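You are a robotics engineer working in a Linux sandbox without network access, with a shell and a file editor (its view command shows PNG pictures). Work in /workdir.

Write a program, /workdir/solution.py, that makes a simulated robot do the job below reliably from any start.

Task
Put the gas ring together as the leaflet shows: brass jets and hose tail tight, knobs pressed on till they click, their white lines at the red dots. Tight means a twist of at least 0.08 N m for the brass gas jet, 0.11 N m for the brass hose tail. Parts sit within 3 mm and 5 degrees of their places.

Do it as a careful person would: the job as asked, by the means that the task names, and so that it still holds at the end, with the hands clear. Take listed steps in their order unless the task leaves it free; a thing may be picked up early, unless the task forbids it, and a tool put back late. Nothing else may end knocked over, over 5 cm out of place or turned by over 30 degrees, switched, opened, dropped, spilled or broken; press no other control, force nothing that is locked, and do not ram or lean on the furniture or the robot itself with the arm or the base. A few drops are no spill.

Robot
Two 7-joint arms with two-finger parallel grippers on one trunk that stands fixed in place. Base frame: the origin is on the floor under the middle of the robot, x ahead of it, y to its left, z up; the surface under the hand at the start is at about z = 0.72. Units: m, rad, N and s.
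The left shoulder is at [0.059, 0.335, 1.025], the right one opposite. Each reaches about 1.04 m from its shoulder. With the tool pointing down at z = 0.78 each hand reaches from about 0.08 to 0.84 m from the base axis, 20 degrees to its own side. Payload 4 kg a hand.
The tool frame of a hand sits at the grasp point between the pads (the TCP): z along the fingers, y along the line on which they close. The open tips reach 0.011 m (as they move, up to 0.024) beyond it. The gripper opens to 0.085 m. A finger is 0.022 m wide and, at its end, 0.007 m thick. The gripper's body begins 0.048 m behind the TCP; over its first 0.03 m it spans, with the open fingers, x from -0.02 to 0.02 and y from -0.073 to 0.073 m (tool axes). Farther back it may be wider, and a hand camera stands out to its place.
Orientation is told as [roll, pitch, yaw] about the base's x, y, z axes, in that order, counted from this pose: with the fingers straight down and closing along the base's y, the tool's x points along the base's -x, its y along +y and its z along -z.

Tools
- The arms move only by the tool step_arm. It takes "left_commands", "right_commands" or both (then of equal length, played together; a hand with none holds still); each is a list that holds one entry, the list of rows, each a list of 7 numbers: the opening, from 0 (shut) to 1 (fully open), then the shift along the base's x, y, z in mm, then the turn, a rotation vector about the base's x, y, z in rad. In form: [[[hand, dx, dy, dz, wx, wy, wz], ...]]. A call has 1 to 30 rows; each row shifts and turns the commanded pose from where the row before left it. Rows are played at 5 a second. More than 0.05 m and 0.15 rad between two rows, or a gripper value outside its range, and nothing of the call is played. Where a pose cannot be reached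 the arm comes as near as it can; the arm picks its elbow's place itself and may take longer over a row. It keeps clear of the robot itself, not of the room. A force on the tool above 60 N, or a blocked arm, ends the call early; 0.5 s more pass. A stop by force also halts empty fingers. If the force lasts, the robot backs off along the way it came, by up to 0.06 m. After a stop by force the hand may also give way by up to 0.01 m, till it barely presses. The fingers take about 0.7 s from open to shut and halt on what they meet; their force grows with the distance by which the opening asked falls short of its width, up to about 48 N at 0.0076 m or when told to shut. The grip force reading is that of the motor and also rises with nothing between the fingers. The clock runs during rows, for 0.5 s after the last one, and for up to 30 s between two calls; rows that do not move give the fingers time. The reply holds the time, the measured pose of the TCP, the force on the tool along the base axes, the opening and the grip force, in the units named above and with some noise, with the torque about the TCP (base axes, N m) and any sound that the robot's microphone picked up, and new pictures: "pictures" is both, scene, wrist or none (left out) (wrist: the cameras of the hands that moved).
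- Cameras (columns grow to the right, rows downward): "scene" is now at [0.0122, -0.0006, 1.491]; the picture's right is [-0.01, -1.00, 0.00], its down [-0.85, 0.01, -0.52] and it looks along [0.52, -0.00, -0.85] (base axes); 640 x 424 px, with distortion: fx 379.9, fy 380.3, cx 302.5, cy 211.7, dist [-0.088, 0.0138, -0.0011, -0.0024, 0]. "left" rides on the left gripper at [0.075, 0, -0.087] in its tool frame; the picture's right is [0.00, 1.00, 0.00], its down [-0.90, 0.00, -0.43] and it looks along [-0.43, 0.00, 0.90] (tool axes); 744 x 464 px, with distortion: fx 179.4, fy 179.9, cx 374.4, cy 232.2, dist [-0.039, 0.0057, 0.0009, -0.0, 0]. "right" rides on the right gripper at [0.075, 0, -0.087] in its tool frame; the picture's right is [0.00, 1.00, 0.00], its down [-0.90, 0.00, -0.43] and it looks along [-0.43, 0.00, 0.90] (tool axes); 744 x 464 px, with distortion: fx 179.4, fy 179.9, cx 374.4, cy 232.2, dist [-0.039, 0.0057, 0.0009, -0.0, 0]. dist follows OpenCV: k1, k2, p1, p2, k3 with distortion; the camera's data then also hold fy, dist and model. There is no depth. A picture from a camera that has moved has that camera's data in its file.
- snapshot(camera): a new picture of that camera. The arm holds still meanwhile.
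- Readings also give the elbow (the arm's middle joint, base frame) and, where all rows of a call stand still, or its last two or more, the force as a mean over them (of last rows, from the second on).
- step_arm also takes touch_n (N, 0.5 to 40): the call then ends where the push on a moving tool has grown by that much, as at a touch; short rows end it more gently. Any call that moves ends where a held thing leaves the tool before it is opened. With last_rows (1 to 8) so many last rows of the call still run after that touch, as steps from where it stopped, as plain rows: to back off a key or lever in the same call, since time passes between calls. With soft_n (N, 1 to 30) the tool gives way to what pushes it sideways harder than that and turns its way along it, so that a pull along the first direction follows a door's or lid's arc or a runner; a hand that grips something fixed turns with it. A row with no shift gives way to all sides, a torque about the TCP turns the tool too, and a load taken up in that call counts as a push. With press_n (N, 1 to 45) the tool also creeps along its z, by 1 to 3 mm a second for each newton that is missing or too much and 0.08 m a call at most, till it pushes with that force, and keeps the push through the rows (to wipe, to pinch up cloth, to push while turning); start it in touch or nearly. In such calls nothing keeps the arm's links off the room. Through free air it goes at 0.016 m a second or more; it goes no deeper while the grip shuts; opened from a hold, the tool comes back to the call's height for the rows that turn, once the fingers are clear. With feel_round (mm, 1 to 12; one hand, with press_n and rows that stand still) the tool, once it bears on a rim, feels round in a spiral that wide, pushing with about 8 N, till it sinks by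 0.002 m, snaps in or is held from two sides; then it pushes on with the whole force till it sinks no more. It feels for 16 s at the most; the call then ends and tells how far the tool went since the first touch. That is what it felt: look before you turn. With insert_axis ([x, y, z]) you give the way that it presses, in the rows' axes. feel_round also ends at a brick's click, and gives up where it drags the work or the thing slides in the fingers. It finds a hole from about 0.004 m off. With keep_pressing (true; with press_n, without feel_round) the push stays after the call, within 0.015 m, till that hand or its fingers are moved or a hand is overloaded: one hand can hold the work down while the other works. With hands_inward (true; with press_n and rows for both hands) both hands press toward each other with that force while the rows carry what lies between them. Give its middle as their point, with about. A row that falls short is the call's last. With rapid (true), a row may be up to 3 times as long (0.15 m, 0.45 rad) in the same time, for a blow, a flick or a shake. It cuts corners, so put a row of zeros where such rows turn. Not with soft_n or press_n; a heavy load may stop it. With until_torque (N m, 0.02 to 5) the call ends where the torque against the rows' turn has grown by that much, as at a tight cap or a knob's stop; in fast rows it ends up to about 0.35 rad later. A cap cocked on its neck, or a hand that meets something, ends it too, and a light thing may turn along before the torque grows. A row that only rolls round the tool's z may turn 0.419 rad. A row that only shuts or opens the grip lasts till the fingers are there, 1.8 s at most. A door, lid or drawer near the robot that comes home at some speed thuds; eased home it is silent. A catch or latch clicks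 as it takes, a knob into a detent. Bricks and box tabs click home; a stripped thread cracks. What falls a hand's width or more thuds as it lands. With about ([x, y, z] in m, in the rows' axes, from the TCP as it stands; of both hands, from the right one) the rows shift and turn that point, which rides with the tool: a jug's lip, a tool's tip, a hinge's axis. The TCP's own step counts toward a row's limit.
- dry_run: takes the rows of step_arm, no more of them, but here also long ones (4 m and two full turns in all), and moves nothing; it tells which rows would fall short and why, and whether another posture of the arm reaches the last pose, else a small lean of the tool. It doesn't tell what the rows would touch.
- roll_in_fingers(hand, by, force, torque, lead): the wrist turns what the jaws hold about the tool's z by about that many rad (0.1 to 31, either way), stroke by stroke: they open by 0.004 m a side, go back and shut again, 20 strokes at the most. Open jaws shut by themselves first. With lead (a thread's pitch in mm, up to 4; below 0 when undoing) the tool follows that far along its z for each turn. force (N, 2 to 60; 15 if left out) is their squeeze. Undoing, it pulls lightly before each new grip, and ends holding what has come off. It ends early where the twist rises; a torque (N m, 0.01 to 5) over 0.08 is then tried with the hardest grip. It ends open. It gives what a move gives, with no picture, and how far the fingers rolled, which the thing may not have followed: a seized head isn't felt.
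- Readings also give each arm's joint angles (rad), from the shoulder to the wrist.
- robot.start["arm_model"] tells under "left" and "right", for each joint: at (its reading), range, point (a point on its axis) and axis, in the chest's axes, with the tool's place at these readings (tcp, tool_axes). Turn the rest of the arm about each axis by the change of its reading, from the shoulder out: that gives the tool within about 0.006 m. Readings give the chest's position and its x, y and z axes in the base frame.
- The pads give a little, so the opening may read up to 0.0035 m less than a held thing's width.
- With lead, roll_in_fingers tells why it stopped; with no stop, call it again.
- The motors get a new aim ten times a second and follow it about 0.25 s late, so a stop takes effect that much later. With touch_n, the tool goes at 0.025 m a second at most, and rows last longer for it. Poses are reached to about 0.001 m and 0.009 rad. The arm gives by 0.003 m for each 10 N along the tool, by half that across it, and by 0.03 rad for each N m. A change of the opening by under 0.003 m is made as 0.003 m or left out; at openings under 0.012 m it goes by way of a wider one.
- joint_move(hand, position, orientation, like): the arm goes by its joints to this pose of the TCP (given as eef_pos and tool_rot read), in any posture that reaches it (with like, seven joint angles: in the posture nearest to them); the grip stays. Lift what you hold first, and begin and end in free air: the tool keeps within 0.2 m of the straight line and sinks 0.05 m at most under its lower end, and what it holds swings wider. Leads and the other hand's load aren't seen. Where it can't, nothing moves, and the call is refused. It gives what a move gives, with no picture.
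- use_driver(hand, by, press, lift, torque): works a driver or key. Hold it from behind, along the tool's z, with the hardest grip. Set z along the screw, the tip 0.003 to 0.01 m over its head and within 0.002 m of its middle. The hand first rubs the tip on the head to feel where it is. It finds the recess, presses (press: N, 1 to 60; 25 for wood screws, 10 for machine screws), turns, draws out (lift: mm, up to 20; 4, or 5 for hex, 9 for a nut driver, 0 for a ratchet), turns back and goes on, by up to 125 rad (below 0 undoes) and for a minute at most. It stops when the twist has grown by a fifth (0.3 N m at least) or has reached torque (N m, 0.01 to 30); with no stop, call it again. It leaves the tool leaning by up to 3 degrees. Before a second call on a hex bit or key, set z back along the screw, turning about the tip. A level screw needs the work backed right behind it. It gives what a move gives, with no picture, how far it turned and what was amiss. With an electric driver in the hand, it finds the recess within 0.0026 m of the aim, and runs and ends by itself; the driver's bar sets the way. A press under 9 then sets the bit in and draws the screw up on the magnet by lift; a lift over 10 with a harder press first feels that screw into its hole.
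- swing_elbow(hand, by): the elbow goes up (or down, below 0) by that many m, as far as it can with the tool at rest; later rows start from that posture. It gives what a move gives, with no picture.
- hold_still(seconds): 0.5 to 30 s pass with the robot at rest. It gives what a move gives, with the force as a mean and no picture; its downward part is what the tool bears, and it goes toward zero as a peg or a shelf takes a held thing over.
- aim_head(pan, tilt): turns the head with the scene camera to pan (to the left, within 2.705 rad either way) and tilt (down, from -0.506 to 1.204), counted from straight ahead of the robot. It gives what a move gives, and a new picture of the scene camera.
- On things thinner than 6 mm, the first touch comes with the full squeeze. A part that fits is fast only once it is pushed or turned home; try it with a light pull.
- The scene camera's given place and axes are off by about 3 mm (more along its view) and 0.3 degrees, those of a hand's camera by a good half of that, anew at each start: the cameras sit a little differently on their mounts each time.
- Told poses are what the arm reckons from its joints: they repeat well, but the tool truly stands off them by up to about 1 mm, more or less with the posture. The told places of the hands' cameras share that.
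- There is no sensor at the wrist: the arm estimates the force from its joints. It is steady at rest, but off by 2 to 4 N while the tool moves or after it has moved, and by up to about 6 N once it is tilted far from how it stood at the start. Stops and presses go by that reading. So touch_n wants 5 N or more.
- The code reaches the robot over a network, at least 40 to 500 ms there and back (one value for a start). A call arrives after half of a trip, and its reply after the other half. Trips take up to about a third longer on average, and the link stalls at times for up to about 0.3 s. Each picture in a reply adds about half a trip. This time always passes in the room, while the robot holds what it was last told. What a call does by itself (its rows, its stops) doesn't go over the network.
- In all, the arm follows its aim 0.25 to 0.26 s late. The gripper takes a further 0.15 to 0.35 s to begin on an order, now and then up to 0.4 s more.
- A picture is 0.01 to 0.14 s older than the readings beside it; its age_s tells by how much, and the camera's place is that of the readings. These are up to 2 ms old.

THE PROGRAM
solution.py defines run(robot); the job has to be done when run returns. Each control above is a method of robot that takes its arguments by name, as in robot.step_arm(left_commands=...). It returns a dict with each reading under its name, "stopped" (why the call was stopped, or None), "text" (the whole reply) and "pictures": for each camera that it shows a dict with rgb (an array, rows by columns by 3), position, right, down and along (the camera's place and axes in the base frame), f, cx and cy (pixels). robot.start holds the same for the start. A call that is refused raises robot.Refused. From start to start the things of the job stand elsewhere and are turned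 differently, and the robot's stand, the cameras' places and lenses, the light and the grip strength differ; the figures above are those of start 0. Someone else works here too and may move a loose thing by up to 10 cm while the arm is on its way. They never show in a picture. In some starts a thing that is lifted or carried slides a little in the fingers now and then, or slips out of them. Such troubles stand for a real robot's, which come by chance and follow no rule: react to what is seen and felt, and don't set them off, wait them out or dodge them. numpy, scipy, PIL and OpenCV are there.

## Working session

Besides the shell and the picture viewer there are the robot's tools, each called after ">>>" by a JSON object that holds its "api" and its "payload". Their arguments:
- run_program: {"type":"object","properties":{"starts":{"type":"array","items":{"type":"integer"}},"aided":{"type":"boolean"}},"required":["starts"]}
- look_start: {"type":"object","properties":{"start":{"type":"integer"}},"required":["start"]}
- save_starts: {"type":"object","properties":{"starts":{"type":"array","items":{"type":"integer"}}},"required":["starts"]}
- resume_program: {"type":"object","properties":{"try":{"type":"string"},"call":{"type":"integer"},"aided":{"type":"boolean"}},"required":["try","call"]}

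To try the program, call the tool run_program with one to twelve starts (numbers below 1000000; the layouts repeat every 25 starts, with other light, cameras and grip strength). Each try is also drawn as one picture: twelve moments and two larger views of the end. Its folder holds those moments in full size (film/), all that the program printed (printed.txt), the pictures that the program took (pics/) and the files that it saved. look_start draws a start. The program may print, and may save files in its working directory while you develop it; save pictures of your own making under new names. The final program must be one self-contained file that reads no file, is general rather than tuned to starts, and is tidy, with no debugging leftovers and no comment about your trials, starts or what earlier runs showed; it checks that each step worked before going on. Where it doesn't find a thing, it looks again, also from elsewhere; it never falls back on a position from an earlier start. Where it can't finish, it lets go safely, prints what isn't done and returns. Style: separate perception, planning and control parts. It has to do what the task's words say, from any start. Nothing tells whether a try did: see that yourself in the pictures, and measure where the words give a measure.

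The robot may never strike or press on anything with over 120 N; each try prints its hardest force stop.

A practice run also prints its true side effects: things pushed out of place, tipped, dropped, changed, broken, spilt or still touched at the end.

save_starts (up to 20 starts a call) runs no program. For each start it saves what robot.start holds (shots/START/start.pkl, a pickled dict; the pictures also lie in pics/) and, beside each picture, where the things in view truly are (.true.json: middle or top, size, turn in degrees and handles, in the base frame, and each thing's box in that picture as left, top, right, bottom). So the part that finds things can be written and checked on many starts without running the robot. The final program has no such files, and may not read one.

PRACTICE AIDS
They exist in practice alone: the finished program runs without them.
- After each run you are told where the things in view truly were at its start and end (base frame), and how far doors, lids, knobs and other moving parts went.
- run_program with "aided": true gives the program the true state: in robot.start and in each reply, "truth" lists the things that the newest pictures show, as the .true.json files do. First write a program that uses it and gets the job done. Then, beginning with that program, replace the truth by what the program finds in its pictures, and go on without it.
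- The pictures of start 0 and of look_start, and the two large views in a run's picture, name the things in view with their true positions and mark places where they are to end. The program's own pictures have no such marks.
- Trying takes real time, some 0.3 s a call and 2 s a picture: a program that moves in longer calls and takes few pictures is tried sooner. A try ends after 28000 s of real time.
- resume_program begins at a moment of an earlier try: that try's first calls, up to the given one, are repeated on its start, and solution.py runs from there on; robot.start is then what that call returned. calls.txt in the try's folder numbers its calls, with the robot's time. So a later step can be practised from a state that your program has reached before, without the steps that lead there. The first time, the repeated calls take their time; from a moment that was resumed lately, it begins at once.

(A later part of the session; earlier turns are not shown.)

```bash
cd /workdir; cat dev/src/c_planning.py
```

```text
# ======================================================================================
# Planning
# ======================================================================================

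ROW_SHIFT, ROW_TURN = 0.04, 0.14
BACK_OFF = 0.06
TRAVEL_GAP = 0.02
SHORT_DROP = 0.0045
MAX_TOOL_TILT = np.radians(63)
MAX_SEATING_LEAN = np.radians(39)
SPIN_STEP = np.radians(15)
PARKING_JOINTS = np.array([0, 0.16, 0, 1.9, 0, 1.07, 1.45])
# The widest round part of each shape: its diameter and the heights between which it lies, in mm.
GRIP_BANDS = {JET: (19, 0, 13.5), TAIL: (22, 0, 12.5), KNOB: (33, 0, 16), THROAT: (45.6, 30, 33),
              LARGE_CROWN: (60, 0, 12), SMALL_CROWN: (47, 0, 12), LARGE_CAP: (58, 6, 12.5), SMALL_CAP: (45, 6, 12.5)}
# The tilt in degrees at which a part lies when it is knocked over, and one from which it falls upright.
LYING_TILT = {JET: 90, TAIL: 106, KNOB: 92, THROAT: 80, LARGE_CAP: 180, SMALL_CAP: 180}
RIGHTING_TILT = {JET: 20, TAIL: 18, KNOB: 25, THROAT: 16, LARGE_CAP: 75, SMALL_CAP: 75}


# ---------------------------------------------------------------- the arms

class Chain:
    """The joints and links of one arm."""

    def __init__(self, model, chest):
        self.rest, self.range = np.array(model["at"]), np.array(model["range"])
        self.points, self.axes = chest.world(np.array(model["point"])), np.array(model["axis"]) @ chest.R.T
        self.tool = chest @ Pose(np.array(model["tcp"]), np.array(model["tool_axes"]).T)
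        self.shoulder = self.points[1]
        self.upper, self.fore, self.hand = np.linalg.norm(np.diff([*self.points[1::2], self.tool.p], axis=0), axis=1)

    def forward(self, joints):
        """A point and the axis of each joint, and the tool's pose."""
        frame, points, axes = upright(np.zeros(3)), [], []
        for point, axis, angle in zip(self.points, self.axes, joints - self.rest):
            points.append(frame.world(point))
            axes.append(frame.R @ axis)
            R = turn(axis * angle)
            frame = frame @ Pose(point - R @ point, R)
        return np.array(points), np.array(axes), frame @ self.tool

    def span(self, p, R):
        """How far the wrist is from the shoulder with the tool at these poses."""
        return np.linalg.norm(p - self.hand * R[..., 2] - self.shoulder, axis=-1)

    def strain(self, p, R):
        """A cost for holding the tool at each of these poses, elbow up; infinite where the arm can't."""
        z, span = R[..., 2], self.span(p, R)
        way = unit(p - self.hand * z - self.shoulder)
        slope = np.arccos(np.clip((self.fore ** 2 + span ** 2 - self.upper ** 2) / (2 * self.fore * span), -1, 1))
        forearm = np.cos(slope)[..., None] * way - np.sin(slope)[..., None] * unit(Z - way * way[..., 2:])
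        hinge = unit(np.cross(z, forearm))
        bend, roll, tilt = np.arccos(np.clip([(forearm * z).sum(-1), (hinge * R[..., 1]).sum(-1), -z[..., 2]], -1, 1))
        across = -p[..., 1] * np.sign(self.shoulder[1])
        excess = [(span - 0.675) / 0.035, (0.42 - span) / 0.08, (0.65 - bend) / 0.25, (roll - 2.4) / 0.4, tilt / 0.6,
                  (across - 0.08) / 0.12]
        able = (span > 0.32) & (span < 0.715) & (bend > 0.3) & (bend < 1.95) & (tilt < MAX_TOOL_TILT)
        return np.where(able, (np.clip(excess, 0, None) ** 2).sum(0) + 0.03 * roll ** 2, np.inf)


def parking_pose(side, bench_y):
    """Where a hand waits while the other one works."""
    sign = SIDES[side]
    return Pose(np.array([0.4, sign * 0.34 + bench_y / 2, 0.98]), turn(Z * sign * np.radians(100)) @ TOOL_DOWN)


@dataclass(eq=False)
class Posture:
    """An arm as it stands, or as it would stand after some rows. It keeps `reserve` rad from its limits."""
    chain: Chain
    joints: np.ndarray
    tool: Pose
    wall_y: float
    other_hand: np.ndarray
    reserve: float

    def room(self, points, tool):
        """How much room is to spare toward the wall, the robot's trunk and the waiting hand."""
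        forearm_and_hand = np.array([(points[3] + points[5]) / 2, points[5], tool.p])
        return np.array([self.wall_y - 0.075 - points[3:, 1].max(), points[4:, 0].min() - 0.16,
                         np.linalg.norm((forearm_and_hand - self.other_hand)[:, :2], axis=1).min() - 0.2])

    def after(self, rows):
        """Follows the rows with the least joint motion, as the arm does; None where it can't."""
        joints, (low, high) = self.joints, self.chain.range.T + [[self.reserve], [-self.reserve]]
        low[3] += 0.13
        low, high = np.minimum(low, joints - 0.02), np.maximum(high, joints + 0.02)
        least_bend = min(0.1 + self.reserve, 0.9 * abs(joints[5]))
        least_room = np.minimum(0.1 * self.reserve, self.room(*self.chain.forward(joints)[::2]) - 0.003)
        for pose in rows + rows[-1:]:
            points, axes, tool = self.chain.forward(joints)
            jacobian = np.vstack([np.cross(axes, tool.p - points).T, axes.T])
            miss = np.concatenate([pose.p - tool.p, turn_of(pose.R @ tool.R.T)])
            step = jacobian.T @ np.linalg.solve(jacobian @ jacobian.T + 1e-7 * np.eye(6), miss)
            joints = joints + step
            within_range = (joints > low).all() and (joints < high).all()
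            regular = np.abs(step).max() < 0.8 - self.reserve and abs(joints[5]) > least_bend
            if not (within_range and regular and (self.room(points, tool) > least_room).all()):
                return None
        return replace(self, joints=joints, tool=rows[-1])


# ---------------------------------------------------------------- routes

def between(start, end, step=ROW_SHIFT, long_way=False):
    """Rows from one pose to another: the tool's z swings the shortest way while the tool rolls round it."""
    lean = swing(start.z, end.z)
    roll = Pose(start.p, (turn(lean) @ start.R).T @ end.R).yaw
    roll -= long_way * np.copysign(2 * np.pi, roll)
    count = int(max(np.linalg.norm(end.p - start.p) / step, np.hypot(np.linalg.norm(lean), roll) / ROW_TURN)) + 1
    return [Pose(start.p + share * (end.p - start.p), turn(lean * share) @ start.R @ turn(Z * roll * share))
            for share in np.arange(1, count + 1) / count]


def backed_off(tool, by=BACK_OFF):
    return tool.shifted(-by * tool.z)


def moving_points(load=None):
    """Points of the hand, open or shut, and of a body that it holds (posed in the tool's frame)."""
    points = [hand_points(0)[0][::3], hand_points(85)[0][::3], hand_points(85)[1]]
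    return np.concatenate(points + ([load.pose.world(load.shape.sparse)] if load else []))


def lifted_clear(tool, points, terrain):
    return tool.shifted(Z * max(TRAVEL_GAP - terrain.gap(tool.world(points), TRAVEL_GAP), 0))


def route(posture, goal, terrain, load=None):
    """Rows to a goal that pass just high enough over everything, and the posture there; or None."""
    points, start = moving_points(load), posture.tool
    for long_way in (False, True):
        way = [start] + between(start, goal, long_way=long_way)
        height = max(pose.p[2] + TRAVEL_GAP - terrain.gap(pose.world(points), TRAVEL_GAP) for pose in way)
        way = [pose.shifted(Z * max(height - pose.p[2], 0)) for pose in way]
        rise = between(start, way[0]) if height > start.p[2] else []
        sink = between(way[-1], goal) if height > goal.p[2] else []
        rows = rise + way[1:] + sink
        end = posture.after(rows)
        if end:
            return rows, end
    return None


def reach_in(posture, tool, terrain):
    """The posture after a route to behind a tool pose and the way in along the fingers; or None."""
    way = route(posture, backed_off(tool), terrain)
    return way and way[1].after(between(backed_off(tool), tool))


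def viewpoint(chain, point, offset, yaw, terrain, lean=0.0, aside=0.0):
    """The tool pose that has a point at an offset in its frame, leaning outward as far as reach needs."""
    outward = turn(Z * aside) @ unit((point - chain.shoulder) * (1, 1, 0))
    for angle in np.arange(lean, np.radians(50), np.radians(3)):
        R = turn(np.cross(outward, Z) * angle) @ turn(Z * yaw) @ TOOL_DOWN
        pose = lifted_clear(Pose(point - R @ offset, R), moving_points(), terrain)
        if chain.span(pose.p, pose.R) < 0.7:
            break
    return pose


def viewpoints(posture, point, offsets, terrain, screen):
    """Poses for looking at a point from several offsets: past the screen, with the hand turned as little as may be."""
    present = Pose(posture.tool.p, posture.tool.R @ TOOL_DOWN).yaw
    choices = [[viewpoint(posture.chain, point, offset, present + change, terrain) for offset in offsets]
               for change in sorted(np.radians(np.arange(-150, 181, 30)), key=abs)]
    for poses in sorted(choices, key=lambda poses: -sum(screen.shows(point, pose.world(CAMERA_AT)) for pose in poses)):
        poses.sort(key=lambda pose: np.linalg.norm(pose.p - posture.tool.p))
        way = (None, posture)
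        for pose in poses:
            way = way and route(way[1], pose, terrain)
        if way:
            return poses
    return []


# ---------------------------------------------------------------- grips

def pinch(tips, R, width):
    """The tool's pose with the middle of its fingertips at a point."""
    return Pose(tips - tip_reach(width) * R[:, 2], R)


def grips_across(width, low, high):
    """Grips across a round part, leaning about the closing line: (tool, lean, cost)."""
    line = np.linspace(low, high, 25)[:, None] * Z
    leans = {sign * lean for lean in (0, 10, 19, 28, 38, 45, 53, 61, 76, 90, 106, 122, 135, 150, 165) for sign in (1, -1)}
    for lean, depth, aside in itertools.product(np.radians(sorted(leans | {180})), (0, 1.5, 3, 4.5, 6.5, 9),
                                                (-6, -3, 0, 3, 6)):
        R = turn(Y * lean) @ TOOL_DOWN
        tool = pinch(line.mean(0) + R @ (aside, 0, depth) * MM, R, width)
        x, _, z = tool.local(line).T
        covered = ((np.abs(x) < 0.0095) & (z < tip_reach(width) - MM)).mean() * (high - low)
        short = 1 - min(covered / min(high - low, 0.009), 1)
        if short < 0.6:
            yield tool, abs(lean), 3 * short + 0.03 * abs(aside) + 0.25 * np.exp(-depth / 3)


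def grips_on_wall():
    """The drip ring is too wide for the hand: it is taken by its sloping wall."""
    for roll in (np.pi / 2, -np.pi / 2):
        yield pinch(np.array([44.3, 0, 10]) * MM, turn(Y * np.radians(38)) @ turn(Z * roll) @ TOOL_DOWN, 0.006), 0, 0


def grips_on_arm():
    """The pan support is taken by one of its arms."""
    for lean, roll in itertools.product(np.radians([0, 10, -10, 19, -19, 28, -28, 38, -38]), (0, np.pi)):
        R = turn(Y * lean) @ turn(Z * roll) @ TOOL_DOWN
        yield pinch(np.array([50, 0, 61]) * MM + 0.011 * R[:, 2], R, 0.006), abs(lean), 0


class Grips:
    """All the ways to hold a shape: kinds of grip, each at a number of spins round the shape's axis."""

    def __init__(self, shape):
        self.spins = np.arange(0, 2 * np.pi - 0.01, np.pi / 2 if shape is SUPPORT else SPIN_STEP)
        self.brush = 0.0
        if shape is DISH:
            kinds, self.width, self.opening, self.release = grips_on_wall(), 0.006, 0.0145, 0.0125
            self.brush = 0.005
        elif shape is SUPPORT:
            kinds, self.width, self.opening, self.release = grips_on_arm(), 0.006, 0.022, 0.016
        else:
            self.width, low, high = np.array(GRIP_BANDS[shape]) * MM
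            kinds, self.opening, self.release = grips_across(self.width, low, high), self.width + 0.013, self.width + 0.009
        self.tools, leans, costs = zip(*kinds)
        self.leans, self.own_costs = np.array(leans), np.array(costs)[:, None]
        spun = np.array([turn(Z * spin) for spin in self.spins])
        self.p = np.array([spun @ tool.p for tool in self.tools])
        self.R = np.array([spun @ tool.R for tool in self.tools])

    def tool(self, kind, spin):
        """The tool's pose in the shape's frame."""
        return Pose(self.p[kind, spin], self.R[kind, spin])

    def costs(self, pose, chain, terrain, kinds, opening, room=1.0):
        """What each grip of these kinds costs at this pose; infinite without reach or without that share of
        the usual room round the hand."""
        p, R = pose.world(self.p), pose.R @ self.R
        cost = np.where(kinds[:, None], chain.strain(p, R), np.inf)
        shut, (spread, hand) = hand_points(round(self.width / MM))[0], hand_points(round(opening / MM))
        for points, margin, least, plenty in ((shut[shut[:, 2] > shut[:, 2].max() - 0.007], 0, 0.0007, 0.003),
                                              (hand, 0.006, 0.003, 0.012), (spread, 0.003, 0.0007, 0.002)):
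            k = np.isfinite(cost)
            gap = terrain.gap(p[k][:, None] + points @ R[k].transpose(0, 2, 1), margin * room)
            cost[k] += np.where(gap + self.brush > least * room, np.clip((plenty - gap) / plenty, 0, 2) ** 2 * 1.5, np.inf)
        return cost


grips_of = functools.cache(Grips)


def cheapest(costs):
    """The indices of the finite costs, lowest first."""
    finite = np.flatnonzero(np.isfinite(costs))
    return zip(*np.unravel_index(finite[np.argsort(costs.flat[finite])], costs.shape))


# ---------------------------------------------------------------- moving parts

@dataclass(eq=False)
class Move:
    """An arm takes a part with the tool at `pick`, which is `hold` in the part's frame, and sets it down at `goal`."""
    side: str
    hold: Pose
    goal: Pose
    to_seat: bool
    pick: Pose


def free_spots(shape, bench, terrain):
    """Level places with room round them, on the stove's top or on the board; the handiest first."""
    corner = BOARD.boxes[0, 1]
    spots = level_grid(bench.board.p - corner, bench.board.p + corner, 0, 0.01).reshape(-1, 3)
    level = spots[:, 2] = terrain.height(spots)
    ring = np.array([heading(angle) for angle in np.radians(np.arange(0, 360, 30))]) * (shape.size + 0.006)
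    usable = np.minimum(np.abs(level - bench.board.p[2]), np.abs(level - bench.stove.p[2])) < MM
    usable &= (terrain.height(spots[:, None] + ring).min(1) > level - MM)
    usable &= terrain.height(spots, shape.size + 0.006) < level + MM
    crowding = sum(terrain.height(spots, shape.size + room) - level for room in (0.02, 0.04))
    cost = np.where(usable, 2 * crowding + np.linalg.norm(spots - bench.stove.world(-0.07 * X), axis=1), np.inf)
    chosen = []
    for k in cheapest(cost):
        if len(chosen) < 5 and all(np.linalg.norm(spots[k] - spot) > 0.06 for spot in chosen):
            chosen.append(spots[k])
    return chosen


def held_above(goal, load, terrain):
    """The tool's pose with its load straight over a goal and clear of everything."""
    return lifted_clear(goal @ load.pose.inverse(), moving_points(load), terrain)


def can_carry(posture, load, goal, terrain):
    """Whether the arm, just having gripped, can take its load to the goal and draw back."""
    lifted = lifted_clear(posture.tool, moving_points(load), terrain)
    above, tool = held_above(goal, load, terrain), goal @ load.pose.inverse()
    posture = posture.after(between(posture.tool, lifted))
    way = posture and route(posture, above, terrain, load)
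    return bool(way and way[1].after(between(above, tool) + between(tool, backed_off(tool))))


def pick_costs(shape, pose, postures, terrain, room=1.0, shunned=()):
    """For each arm, what it costs to take a part with each grip; more for grips like the shunned ones."""
    grips = grips_of(shape)
    p, R = pose.world(grips.p), pose.R @ grips.R
    likeness = sum((np.linalg.norm(p - tool.p, axis=-1) < 0.03) * (R[..., 1] @ tool.R[:, 1]) ** 8 * (R[..., 2] @ tool.z) ** 8
                   for tool in shunned)
    return np.array([grips.costs(pose, posture.chain, terrain, np.ones(len(p), bool), grips.opening, room)
                     for posture in postures.values()]) + grips.own_costs + 4 * likeness


def first_move(shape, pose, picks, goals, seat, postures, terrain):
    """The cheapest move to the first of the goals for which one grip suits both ends; or None."""
    grips, sides, reached = grips_of(shape), list(postures), {}
    for goal in goals if np.isfinite(picks).any() else []:
        kinds = grips.leans < (MAX_SEATING_LEAN if goal is seat else np.inf)
        places = [grips.costs(goal, postures[side].chain, terrain, kinds & np.isfinite(pick).any(1), grips.release)
                  for side, pick in zip(sides, picks)]
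        costs = picks[..., None] + np.array(places)[:, :, None]
        if goal is seat and shape is KNOB:
            costs[..., ~np.eye(len(grips.spins), dtype=bool)] = np.inf
        tried = set()
        for arm, kind, spin, end_spin in cheapest(costs):
            hold = grips.tool(kind, spin)
            key = (arm, hold.R.round(2).tobytes())
            if key not in reached:
                reached[key] = reach_in(postures[sides[arm]], pose @ hold, terrain)
            if reached[key] and (key, end_spin) not in tried and len(tried) < 30:
                tried.add((key, end_spin))
                end = goal @ upright(np.zeros(3), grips.spins[end_spin] - grips.spins[spin])
                if can_carry(reached[key], Body(shape, hold.inverse()), end, terrain):
                    return Move(sides[arm], hold, end, goal is seat, pose @ hold)
    return None


def plan_move(body, seat, postures, bench, earlier):
    """The next move of a part, or None: to its seat if one grip suits both ends; else to a free spot, upright
    or so that it rights itself; else lying to a free spot, turned so that it can be stood up from there.
    Grips like those of earlier moves are shunned, and a crooked part that has once failed to go into its seat
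    is first stood on a free spot. Where the hand finds no room, it makes do with less."""
    shape, terrain = body.shape, bench.terrain(without=body)
    spots = free_spots(shape, bench, terrain)
    if body.pose.tilt < 0.3:
        spots = [spot for spot in spots if np.linalg.norm(spot - body.pose.p) > 0.03]

    def tilted(tilts, ways):
        turns = [turn(np.cross(Z, way) * np.radians(tilts[shape])) for way in ways if shape in tilts]
        return [terrain.rest(shape, Pose(spot - R @ shape.middle, R)) for spot in spots for R in turns]

    standing = [upright(spot + Z * drop) for drop in (0, SHORT_DROP) for spot in spots]
    standing += tilted(RIGHTING_TILT, COMPASS) if body.pose.tilt > 1 else []
    straighten = body.pose.tilt > 0.01 and any(move.to_seat for move in earlier)
    goals = standing + [seat] if straighten else [seat] + standing

    @functools.cache
    def can_stand_up(pose):
        return first_move(shape, pose, pick_costs(shape, pose, postures, terrain), goals, seat, postures, terrain)

    lying = tilted(LYING_TILT, [heading(way) for way in np.radians([180, 140, 220, 100, 260])])
    for room in (1.0, 0.5, 0.0):
        picks = pick_costs(shape, body.pose, postures, terrain, room, [move.pick for move in earlier])
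        move = first_move(shape, body.pose, picks, itertools.chain(goals, filter(can_stand_up, lying)), seat, postures, terrain)
        if move:
            return move
    return None


# ---------------------------------------------------------------- screwing and pressing

@dataclass(eq=False)
class Stroke:
    """An arm holds a threaded part with the tool at `start` and turns it clockwise by `angle`."""
    side: str
    start: Pose
    angle: float


def arc(start, centre, angle, sink=0.0):
    """Rows that turn the tool round the vertical through a centre while it sinks."""
    count = int(abs(angle) / ROW_TURN) + 1
    return [start.turned(Z * angle * share, centre).shifted(-Z * sink * share) for share in np.arange(1, count + 1) / count]


def plan_stroke(shape, seat, postures, terrain):
    """The longest easy stroke round a seat. Far out the tool leans, and sweeps a cone; or None."""
    grips, sides, lengths = grips_of(shape), list(postures), (3, 4, 6, 8, 10, 12)
    costs = np.array([grips.own_costs + grips.costs(seat, postures[side].chain, terrain, grips.leans < MAX_SEATING_LEAN,
                                                    grips.opening) for side in sides])
    costs = np.array([np.max([np.roll(costs, k, 2) for k in range(length + 1)], 0) + 8 / length for length in lengths])
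    for length, arm, kind, spin in itertools.islice(cheapest(costs), 200):
        start, angle = seat @ grips.tool(kind, spin), lengths[length] * SPIN_STEP
        posture = reach_in(postures[sides[arm]], start, terrain)
        if posture and posture.after(arc(start, seat.p, -angle)):
            return Stroke(sides[arm], start, angle)
    return None


def plan_press(point, posture, terrain):
    """The tool's pose with its shut fingertips straight down on a point; or None."""
    tools = [pinch(point, turn(Z * yaw) @ TOOL_DOWN, 0) for yaw in np.arange(0, 2 * np.pi, SPIN_STEP)]
    costs = np.array([posture.chain.strain(tool.p, tool.R) + 0.3 * np.linalg.norm(turn_of(tool.R @ posture.tool.R.T))
                      for tool in tools])
    return next((tools[k] for k, in cheapest(costs) if reach_in(posture, tools[k], terrain)), None)
```

```bash
cd /workdir; cat dev/src/d_control.py
```

```text
# ======================================================================================
# Control
# ======================================================================================

FULL_OPENING = 0.085
MAX_ROWS = 30
PLANNING_RESERVE, MOVING_RESERVE = 0.2, 0.06
LOWEST_LANDING = 8 * MM
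# A part that bears no higher than this over its seat has entered it: for a shallow seat, and for a deep one.
ENTERED = (2 * MM, 5.5 * MM)
THREAD_PITCH = 1 * MM
SPARE_TURNS = 1.5
PROBING_STEPS, PROBING_STEP = 6, np.radians(5.5)
PRESSING_FORCES = (25, 35, 45)


class Hindered(Exception):
    """A move didn't go as planned."""


class Slipped(Hindered):
    """The part has left the fingers."""


class Arm:
    """One arm. Every move starts from the tool's measured pose, so errors don't add up."""

    def __init__(self, robot, side):
        self.robot, self.side, start = robot, side, robot.start
        self.chain = Chain(start["arm_model"][side], Pose(np.array(start["chest position"]), np.array(start["chest axes"]).T))
        self.mount, self.bias = np.zeros(6), np.zeros(3)
        self.partner, self.parking, self.wall_y = None, parking_pose(side, 0), np.inf
        self.load, self.sounds = None, ""
        self.read(start)
        self.asked = self.opening

    def read(self, reply):
        self.reply = reply
        place, angles, self.joints, self.force, self.torque, self.opening, self.squeeze = (
            np.array(reply[f"{self.side}_{name}"]) for name in
            ("eef_pos", "tool_rot", "joint angles", "contact_force", "torque", "opening", "finger_force"))
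        self.tool = Pose(place - self.bias, Rotation.from_euler("xyz", angles).as_matrix() @ TOOL_DOWN)
        self.sounds += str(reply.get("heard") or "")

    def call(self, control, **arguments):
        try:
            reply = control(**arguments)
        except self.robot.Refused as refusal:
            raise Hindered(f"the robot refused a move ({refusal})") from refusal
        self.read(reply)
        self.partner.read(reply)

    def posture(self, reserve=PLANNING_RESERVE):
        return Posture(self.chain, self.joints, self.tool, self.wall_y, self.partner.parking.p, reserve)

    def view(self):
        return View(self.reply["pictures"][self.side], self.tool, float(self.opening), self.mount)

    # ------------------------------------------------------------ moving

    def play(self, poses, still=0, look=False, **options):
        """Plays a row for each pose, then some still ones. Returns why it was stopped, or None."""
        hand = float(np.clip(self.asked / FULL_OPENING, 0, 1))
        poses = poses and between(self.tool, poses[0]) + poses[1:]
        rows = [[hand, *((b.p - a.p) / MM).tolist(), *turn_of(b.R @ a.R.T).tolist()]
                for a, b in zip([self.tool] + poses, poses)] + [[hand] + [0.0] * 6] * still
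        for first in range(0, len(rows), MAX_ROWS):
            if look and first + MAX_ROWS >= len(rows):
                options["pictures"] = "wrist"
            self.call(self.robot.step_arm, **{f"{self.side}_commands": [rows[first:first + MAX_ROWS]]}, **options)
            if self.reply["stopped"]:
                break
        return self.reply["stopped"]

    def move(self, poses, look=False):
        """Plays rows through free air."""
        stopped = self.play(poses, still=2 * look, look=look)
        if stopped or np.linalg.norm(self.tool.p - poses[-1].p) > 0.015:
            raise Hindered(stopped or "the arm fell short")

    def travel(self, goal, terrain, opening=None, look=False):
        """Goes to a pose over everything that stands on the bench; returns the view from there if asked."""
        way = route(self.posture(MOVING_RESERVE), goal, terrain, self.load)
        if not way:
            self.park(terrain)
            way = route(self.posture(MOVING_RESERVE), goal, terrain, self.load)
        if not way:
            raise Hindered("the arm has no way there")
        self.asked = self.asked if opening is None else opening
        self.move(way[0], look)
        return self.view() if look else None

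    def park(self, terrain):
        """Goes to the parking pose. The last of it is by the joints, which sets the elbow up and unwinds the wrist."""
        way = route(self.posture(MOVING_RESERVE), self.parking, terrain, self.load)
        if way:
            self.move(way[0])
        else:
            self.play([self.tool.shifted(Z * (self.parking.p[2] - self.tool.p[2]))])
        if not way or np.abs(self.joints - PARKING_JOINTS).max() > 0.6:
            angles = Rotation.from_matrix(self.parking.R @ TOOL_DOWN).as_euler("xyz")
            self.call(self.robot.joint_move, hand=self.side, position=self.parking.p.tolist(),
                      orientation=angles.tolist(), like=PARKING_JOINTS.tolist())

    def feel_toward(self, goal, step, force):
        """Goes straight toward a pose till it touches something. Returns how much of the way is left."""
        for _ in range(3):
            before = self.force
            stopped = self.play(between(self.tool, goal, step), touch_n=force)
            if not stopped or np.linalg.norm(self.force - before) > 0.6 * force or self.load and not self.holds(self.load.shape):
                break
        return np.linalg.norm(goal.p - self.tool.p)

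    def reach(self, tool):
        """Slides the open fingers in along their length; the short second leg takes out the first one's error."""
        if self.feel_toward(backed_off(tool, 0.01), 0.01, 9) > 0.004 or self.feel_toward(tool, 0.004, 8) > 0.002:
            raise Hindered("the fingers met something on their way in")

    # ------------------------------------------------------------ gripping

    def grip(self, opening):
        self.asked = opening
        self.play([], still=1)

    def holds(self, shape):
        return self.squeeze > 12 and -0.004 < self.opening - grips_of(shape).width < 0.004

    def take(self, body, hold):
        """Grips a body with the tool at `hold` in the body's frame."""
        tool = body.pose @ hold
        self.reach(tool)
        self.grip(0)
        if not self.holds(body.shape):
            raise Hindered("the fingers didn't close on the part")
        miss = tool.inverse() @ self.tool
        along_pads = Pose(miss.p * (1, 0, 1), turn(turn_of(miss.R) * Y))
        self.load = Body(body.shape, (hold @ along_pads).inverse())
        self.sounds = self.partner.sounds = ""

    def draw_out(self, terrain):
        """Lifts the load gently out of whatever it stands in, so that it can't drag that along."""
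        depth = -terrain.gap((self.tool @ self.load.pose).world(self.load.shape.sparse), 0.003)
        if depth > 2 * MM and self.feel_toward(self.tool.shifted(Z * (depth + 0.006)), 0.004, 10) > 0.004:
            raise Hindered("the part is caught")

    def deliver(self, goal, terrain, into_seat=False):
        """Carries the load to a goal and lowers it till it bears. Tells whether it may be let go there.

        A part that lands on its seat's rim is felt round till it sinks in."""
        shape, tool = self.load.shape, goal @ self.load.pose.inverse()
        first_contact = max(-terrain.gap(goal.world(shape.sparse), 0.003), 0)
        lowest, highest = (1.5 * MM - LOWEST_LANDING, np.clip(0.7 * first_contact, *ENTERED)) if into_seat else (-0.02, 0.02)
        steps = (lambda: self.draw_out(terrain),
                 lambda: self.travel(held_above(goal, self.load, terrain), terrain),
                 lambda: self.feel_toward(tool.shifted(Z * (first_contact + 0.004)), 0.01, 8),
                 lambda: self.feel_toward(tool.shifted(-Z * LOWEST_LANDING), 0.002, 5))
        try:
            for step in steps:
                if not self.holds(shape):
                    return False
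                step()
            if self.holds(shape) and into_seat and self.tool.p[2] - tool.p[2] > highest:
                highest = max(highest, self.tool.p[2] - tool.p[2] - 2 * MM)
                self.play([], still=2, press_n=8, feel_round=3, insert_axis=[0, 0, -1])
        except Hindered:
            return False
        return self.holds(shape) and lowest < self.tool.p[2] - tool.p[2] < highest

    def let_go(self, opening):
        self.grip(opening)
        self.load = None
        self.play(between(self.tool, backed_off(self.tool)))

    def get_free(self):
        """After a hindrance: sets down what is held just where it is, and draws back."""
        if self.load and self.holds(self.load.shape):
            self.feel_toward(self.tool.shifted(-Z * 0.15), 0.005, 6)
        self.let_go(self.opening + 0.008 if self.squeeze > 12 else self.asked)

    # ------------------------------------------------------------ fastening

    def twist_round(self, centre):
        return (self.torque + np.cross(self.tool.p - centre, self.force))[2]

    def resistance(self, centre, opening):
        """Turns what is gripped in short steps, then opens. Returns the twist that it withstood.

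        The twist comes and goes as the pads slip over the part's facets, and the reading drifts as the
        arm moves; so the higher readings are compared with the one after the fingers have opened."""
        turning = []
        for _ in range(PROBING_STEPS):
            self.play(arc(self.tool, centre, -PROBING_STEP))
            turning.append(self.twist_round(centre))
        self.grip(opening)
        return np.mean(sorted(turning)[PROBING_STEPS // 2:]) - self.twist_round(centre)

    def screw(self, shape, stroke, centre, depth, twist):
        """Screws a part down by a depth, and on till it withstands a twist. Tells whether it did."""
        opening, per_turn = grips_of(shape).release, 2 * np.pi / stroke.angle
        free_strokes = round(per_turn * depth / THREAD_PITCH)
        self.reach(stroke.start)
        for count in range(free_strokes + int(per_turn * SPARE_TURNS)):
            probing = count >= free_strokes
            self.grip(0)
            if not self.holds(shape):
                break
            self.play(arc(self.tool, centre, probing * PROBING_STEPS * PROBING_STEP - stroke.angle, sink=0.002))
            if not probing:
                self.grip(opening)
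            elif self.resistance(centre, opening) > twist:
                return True
            self.move(arc(stroke.start.turned(-Z * stroke.angle, centre), centre, stroke.angle))
        return False

    def heard_click(self):
        return "snap" in self.sounds or "click" in self.sounds

    def press(self, top):
        """Pushes down on a part's top with the shut fingertips, harder and harder. Tells whether it clicked."""
        self.feel_toward(top.shifted(Z * 0.004), 0.01, 9)
        self.feel_toward(top.shifted(-Z * 0.004), 0.002, 5)
        for force in PRESSING_FORCES:
            self.play([], still=8, press_n=force)
            if self.heard_click():
                return True
        self.play([self.tool.shifted(-Z * 0.004)], still=4)
        return self.heard_click()
```

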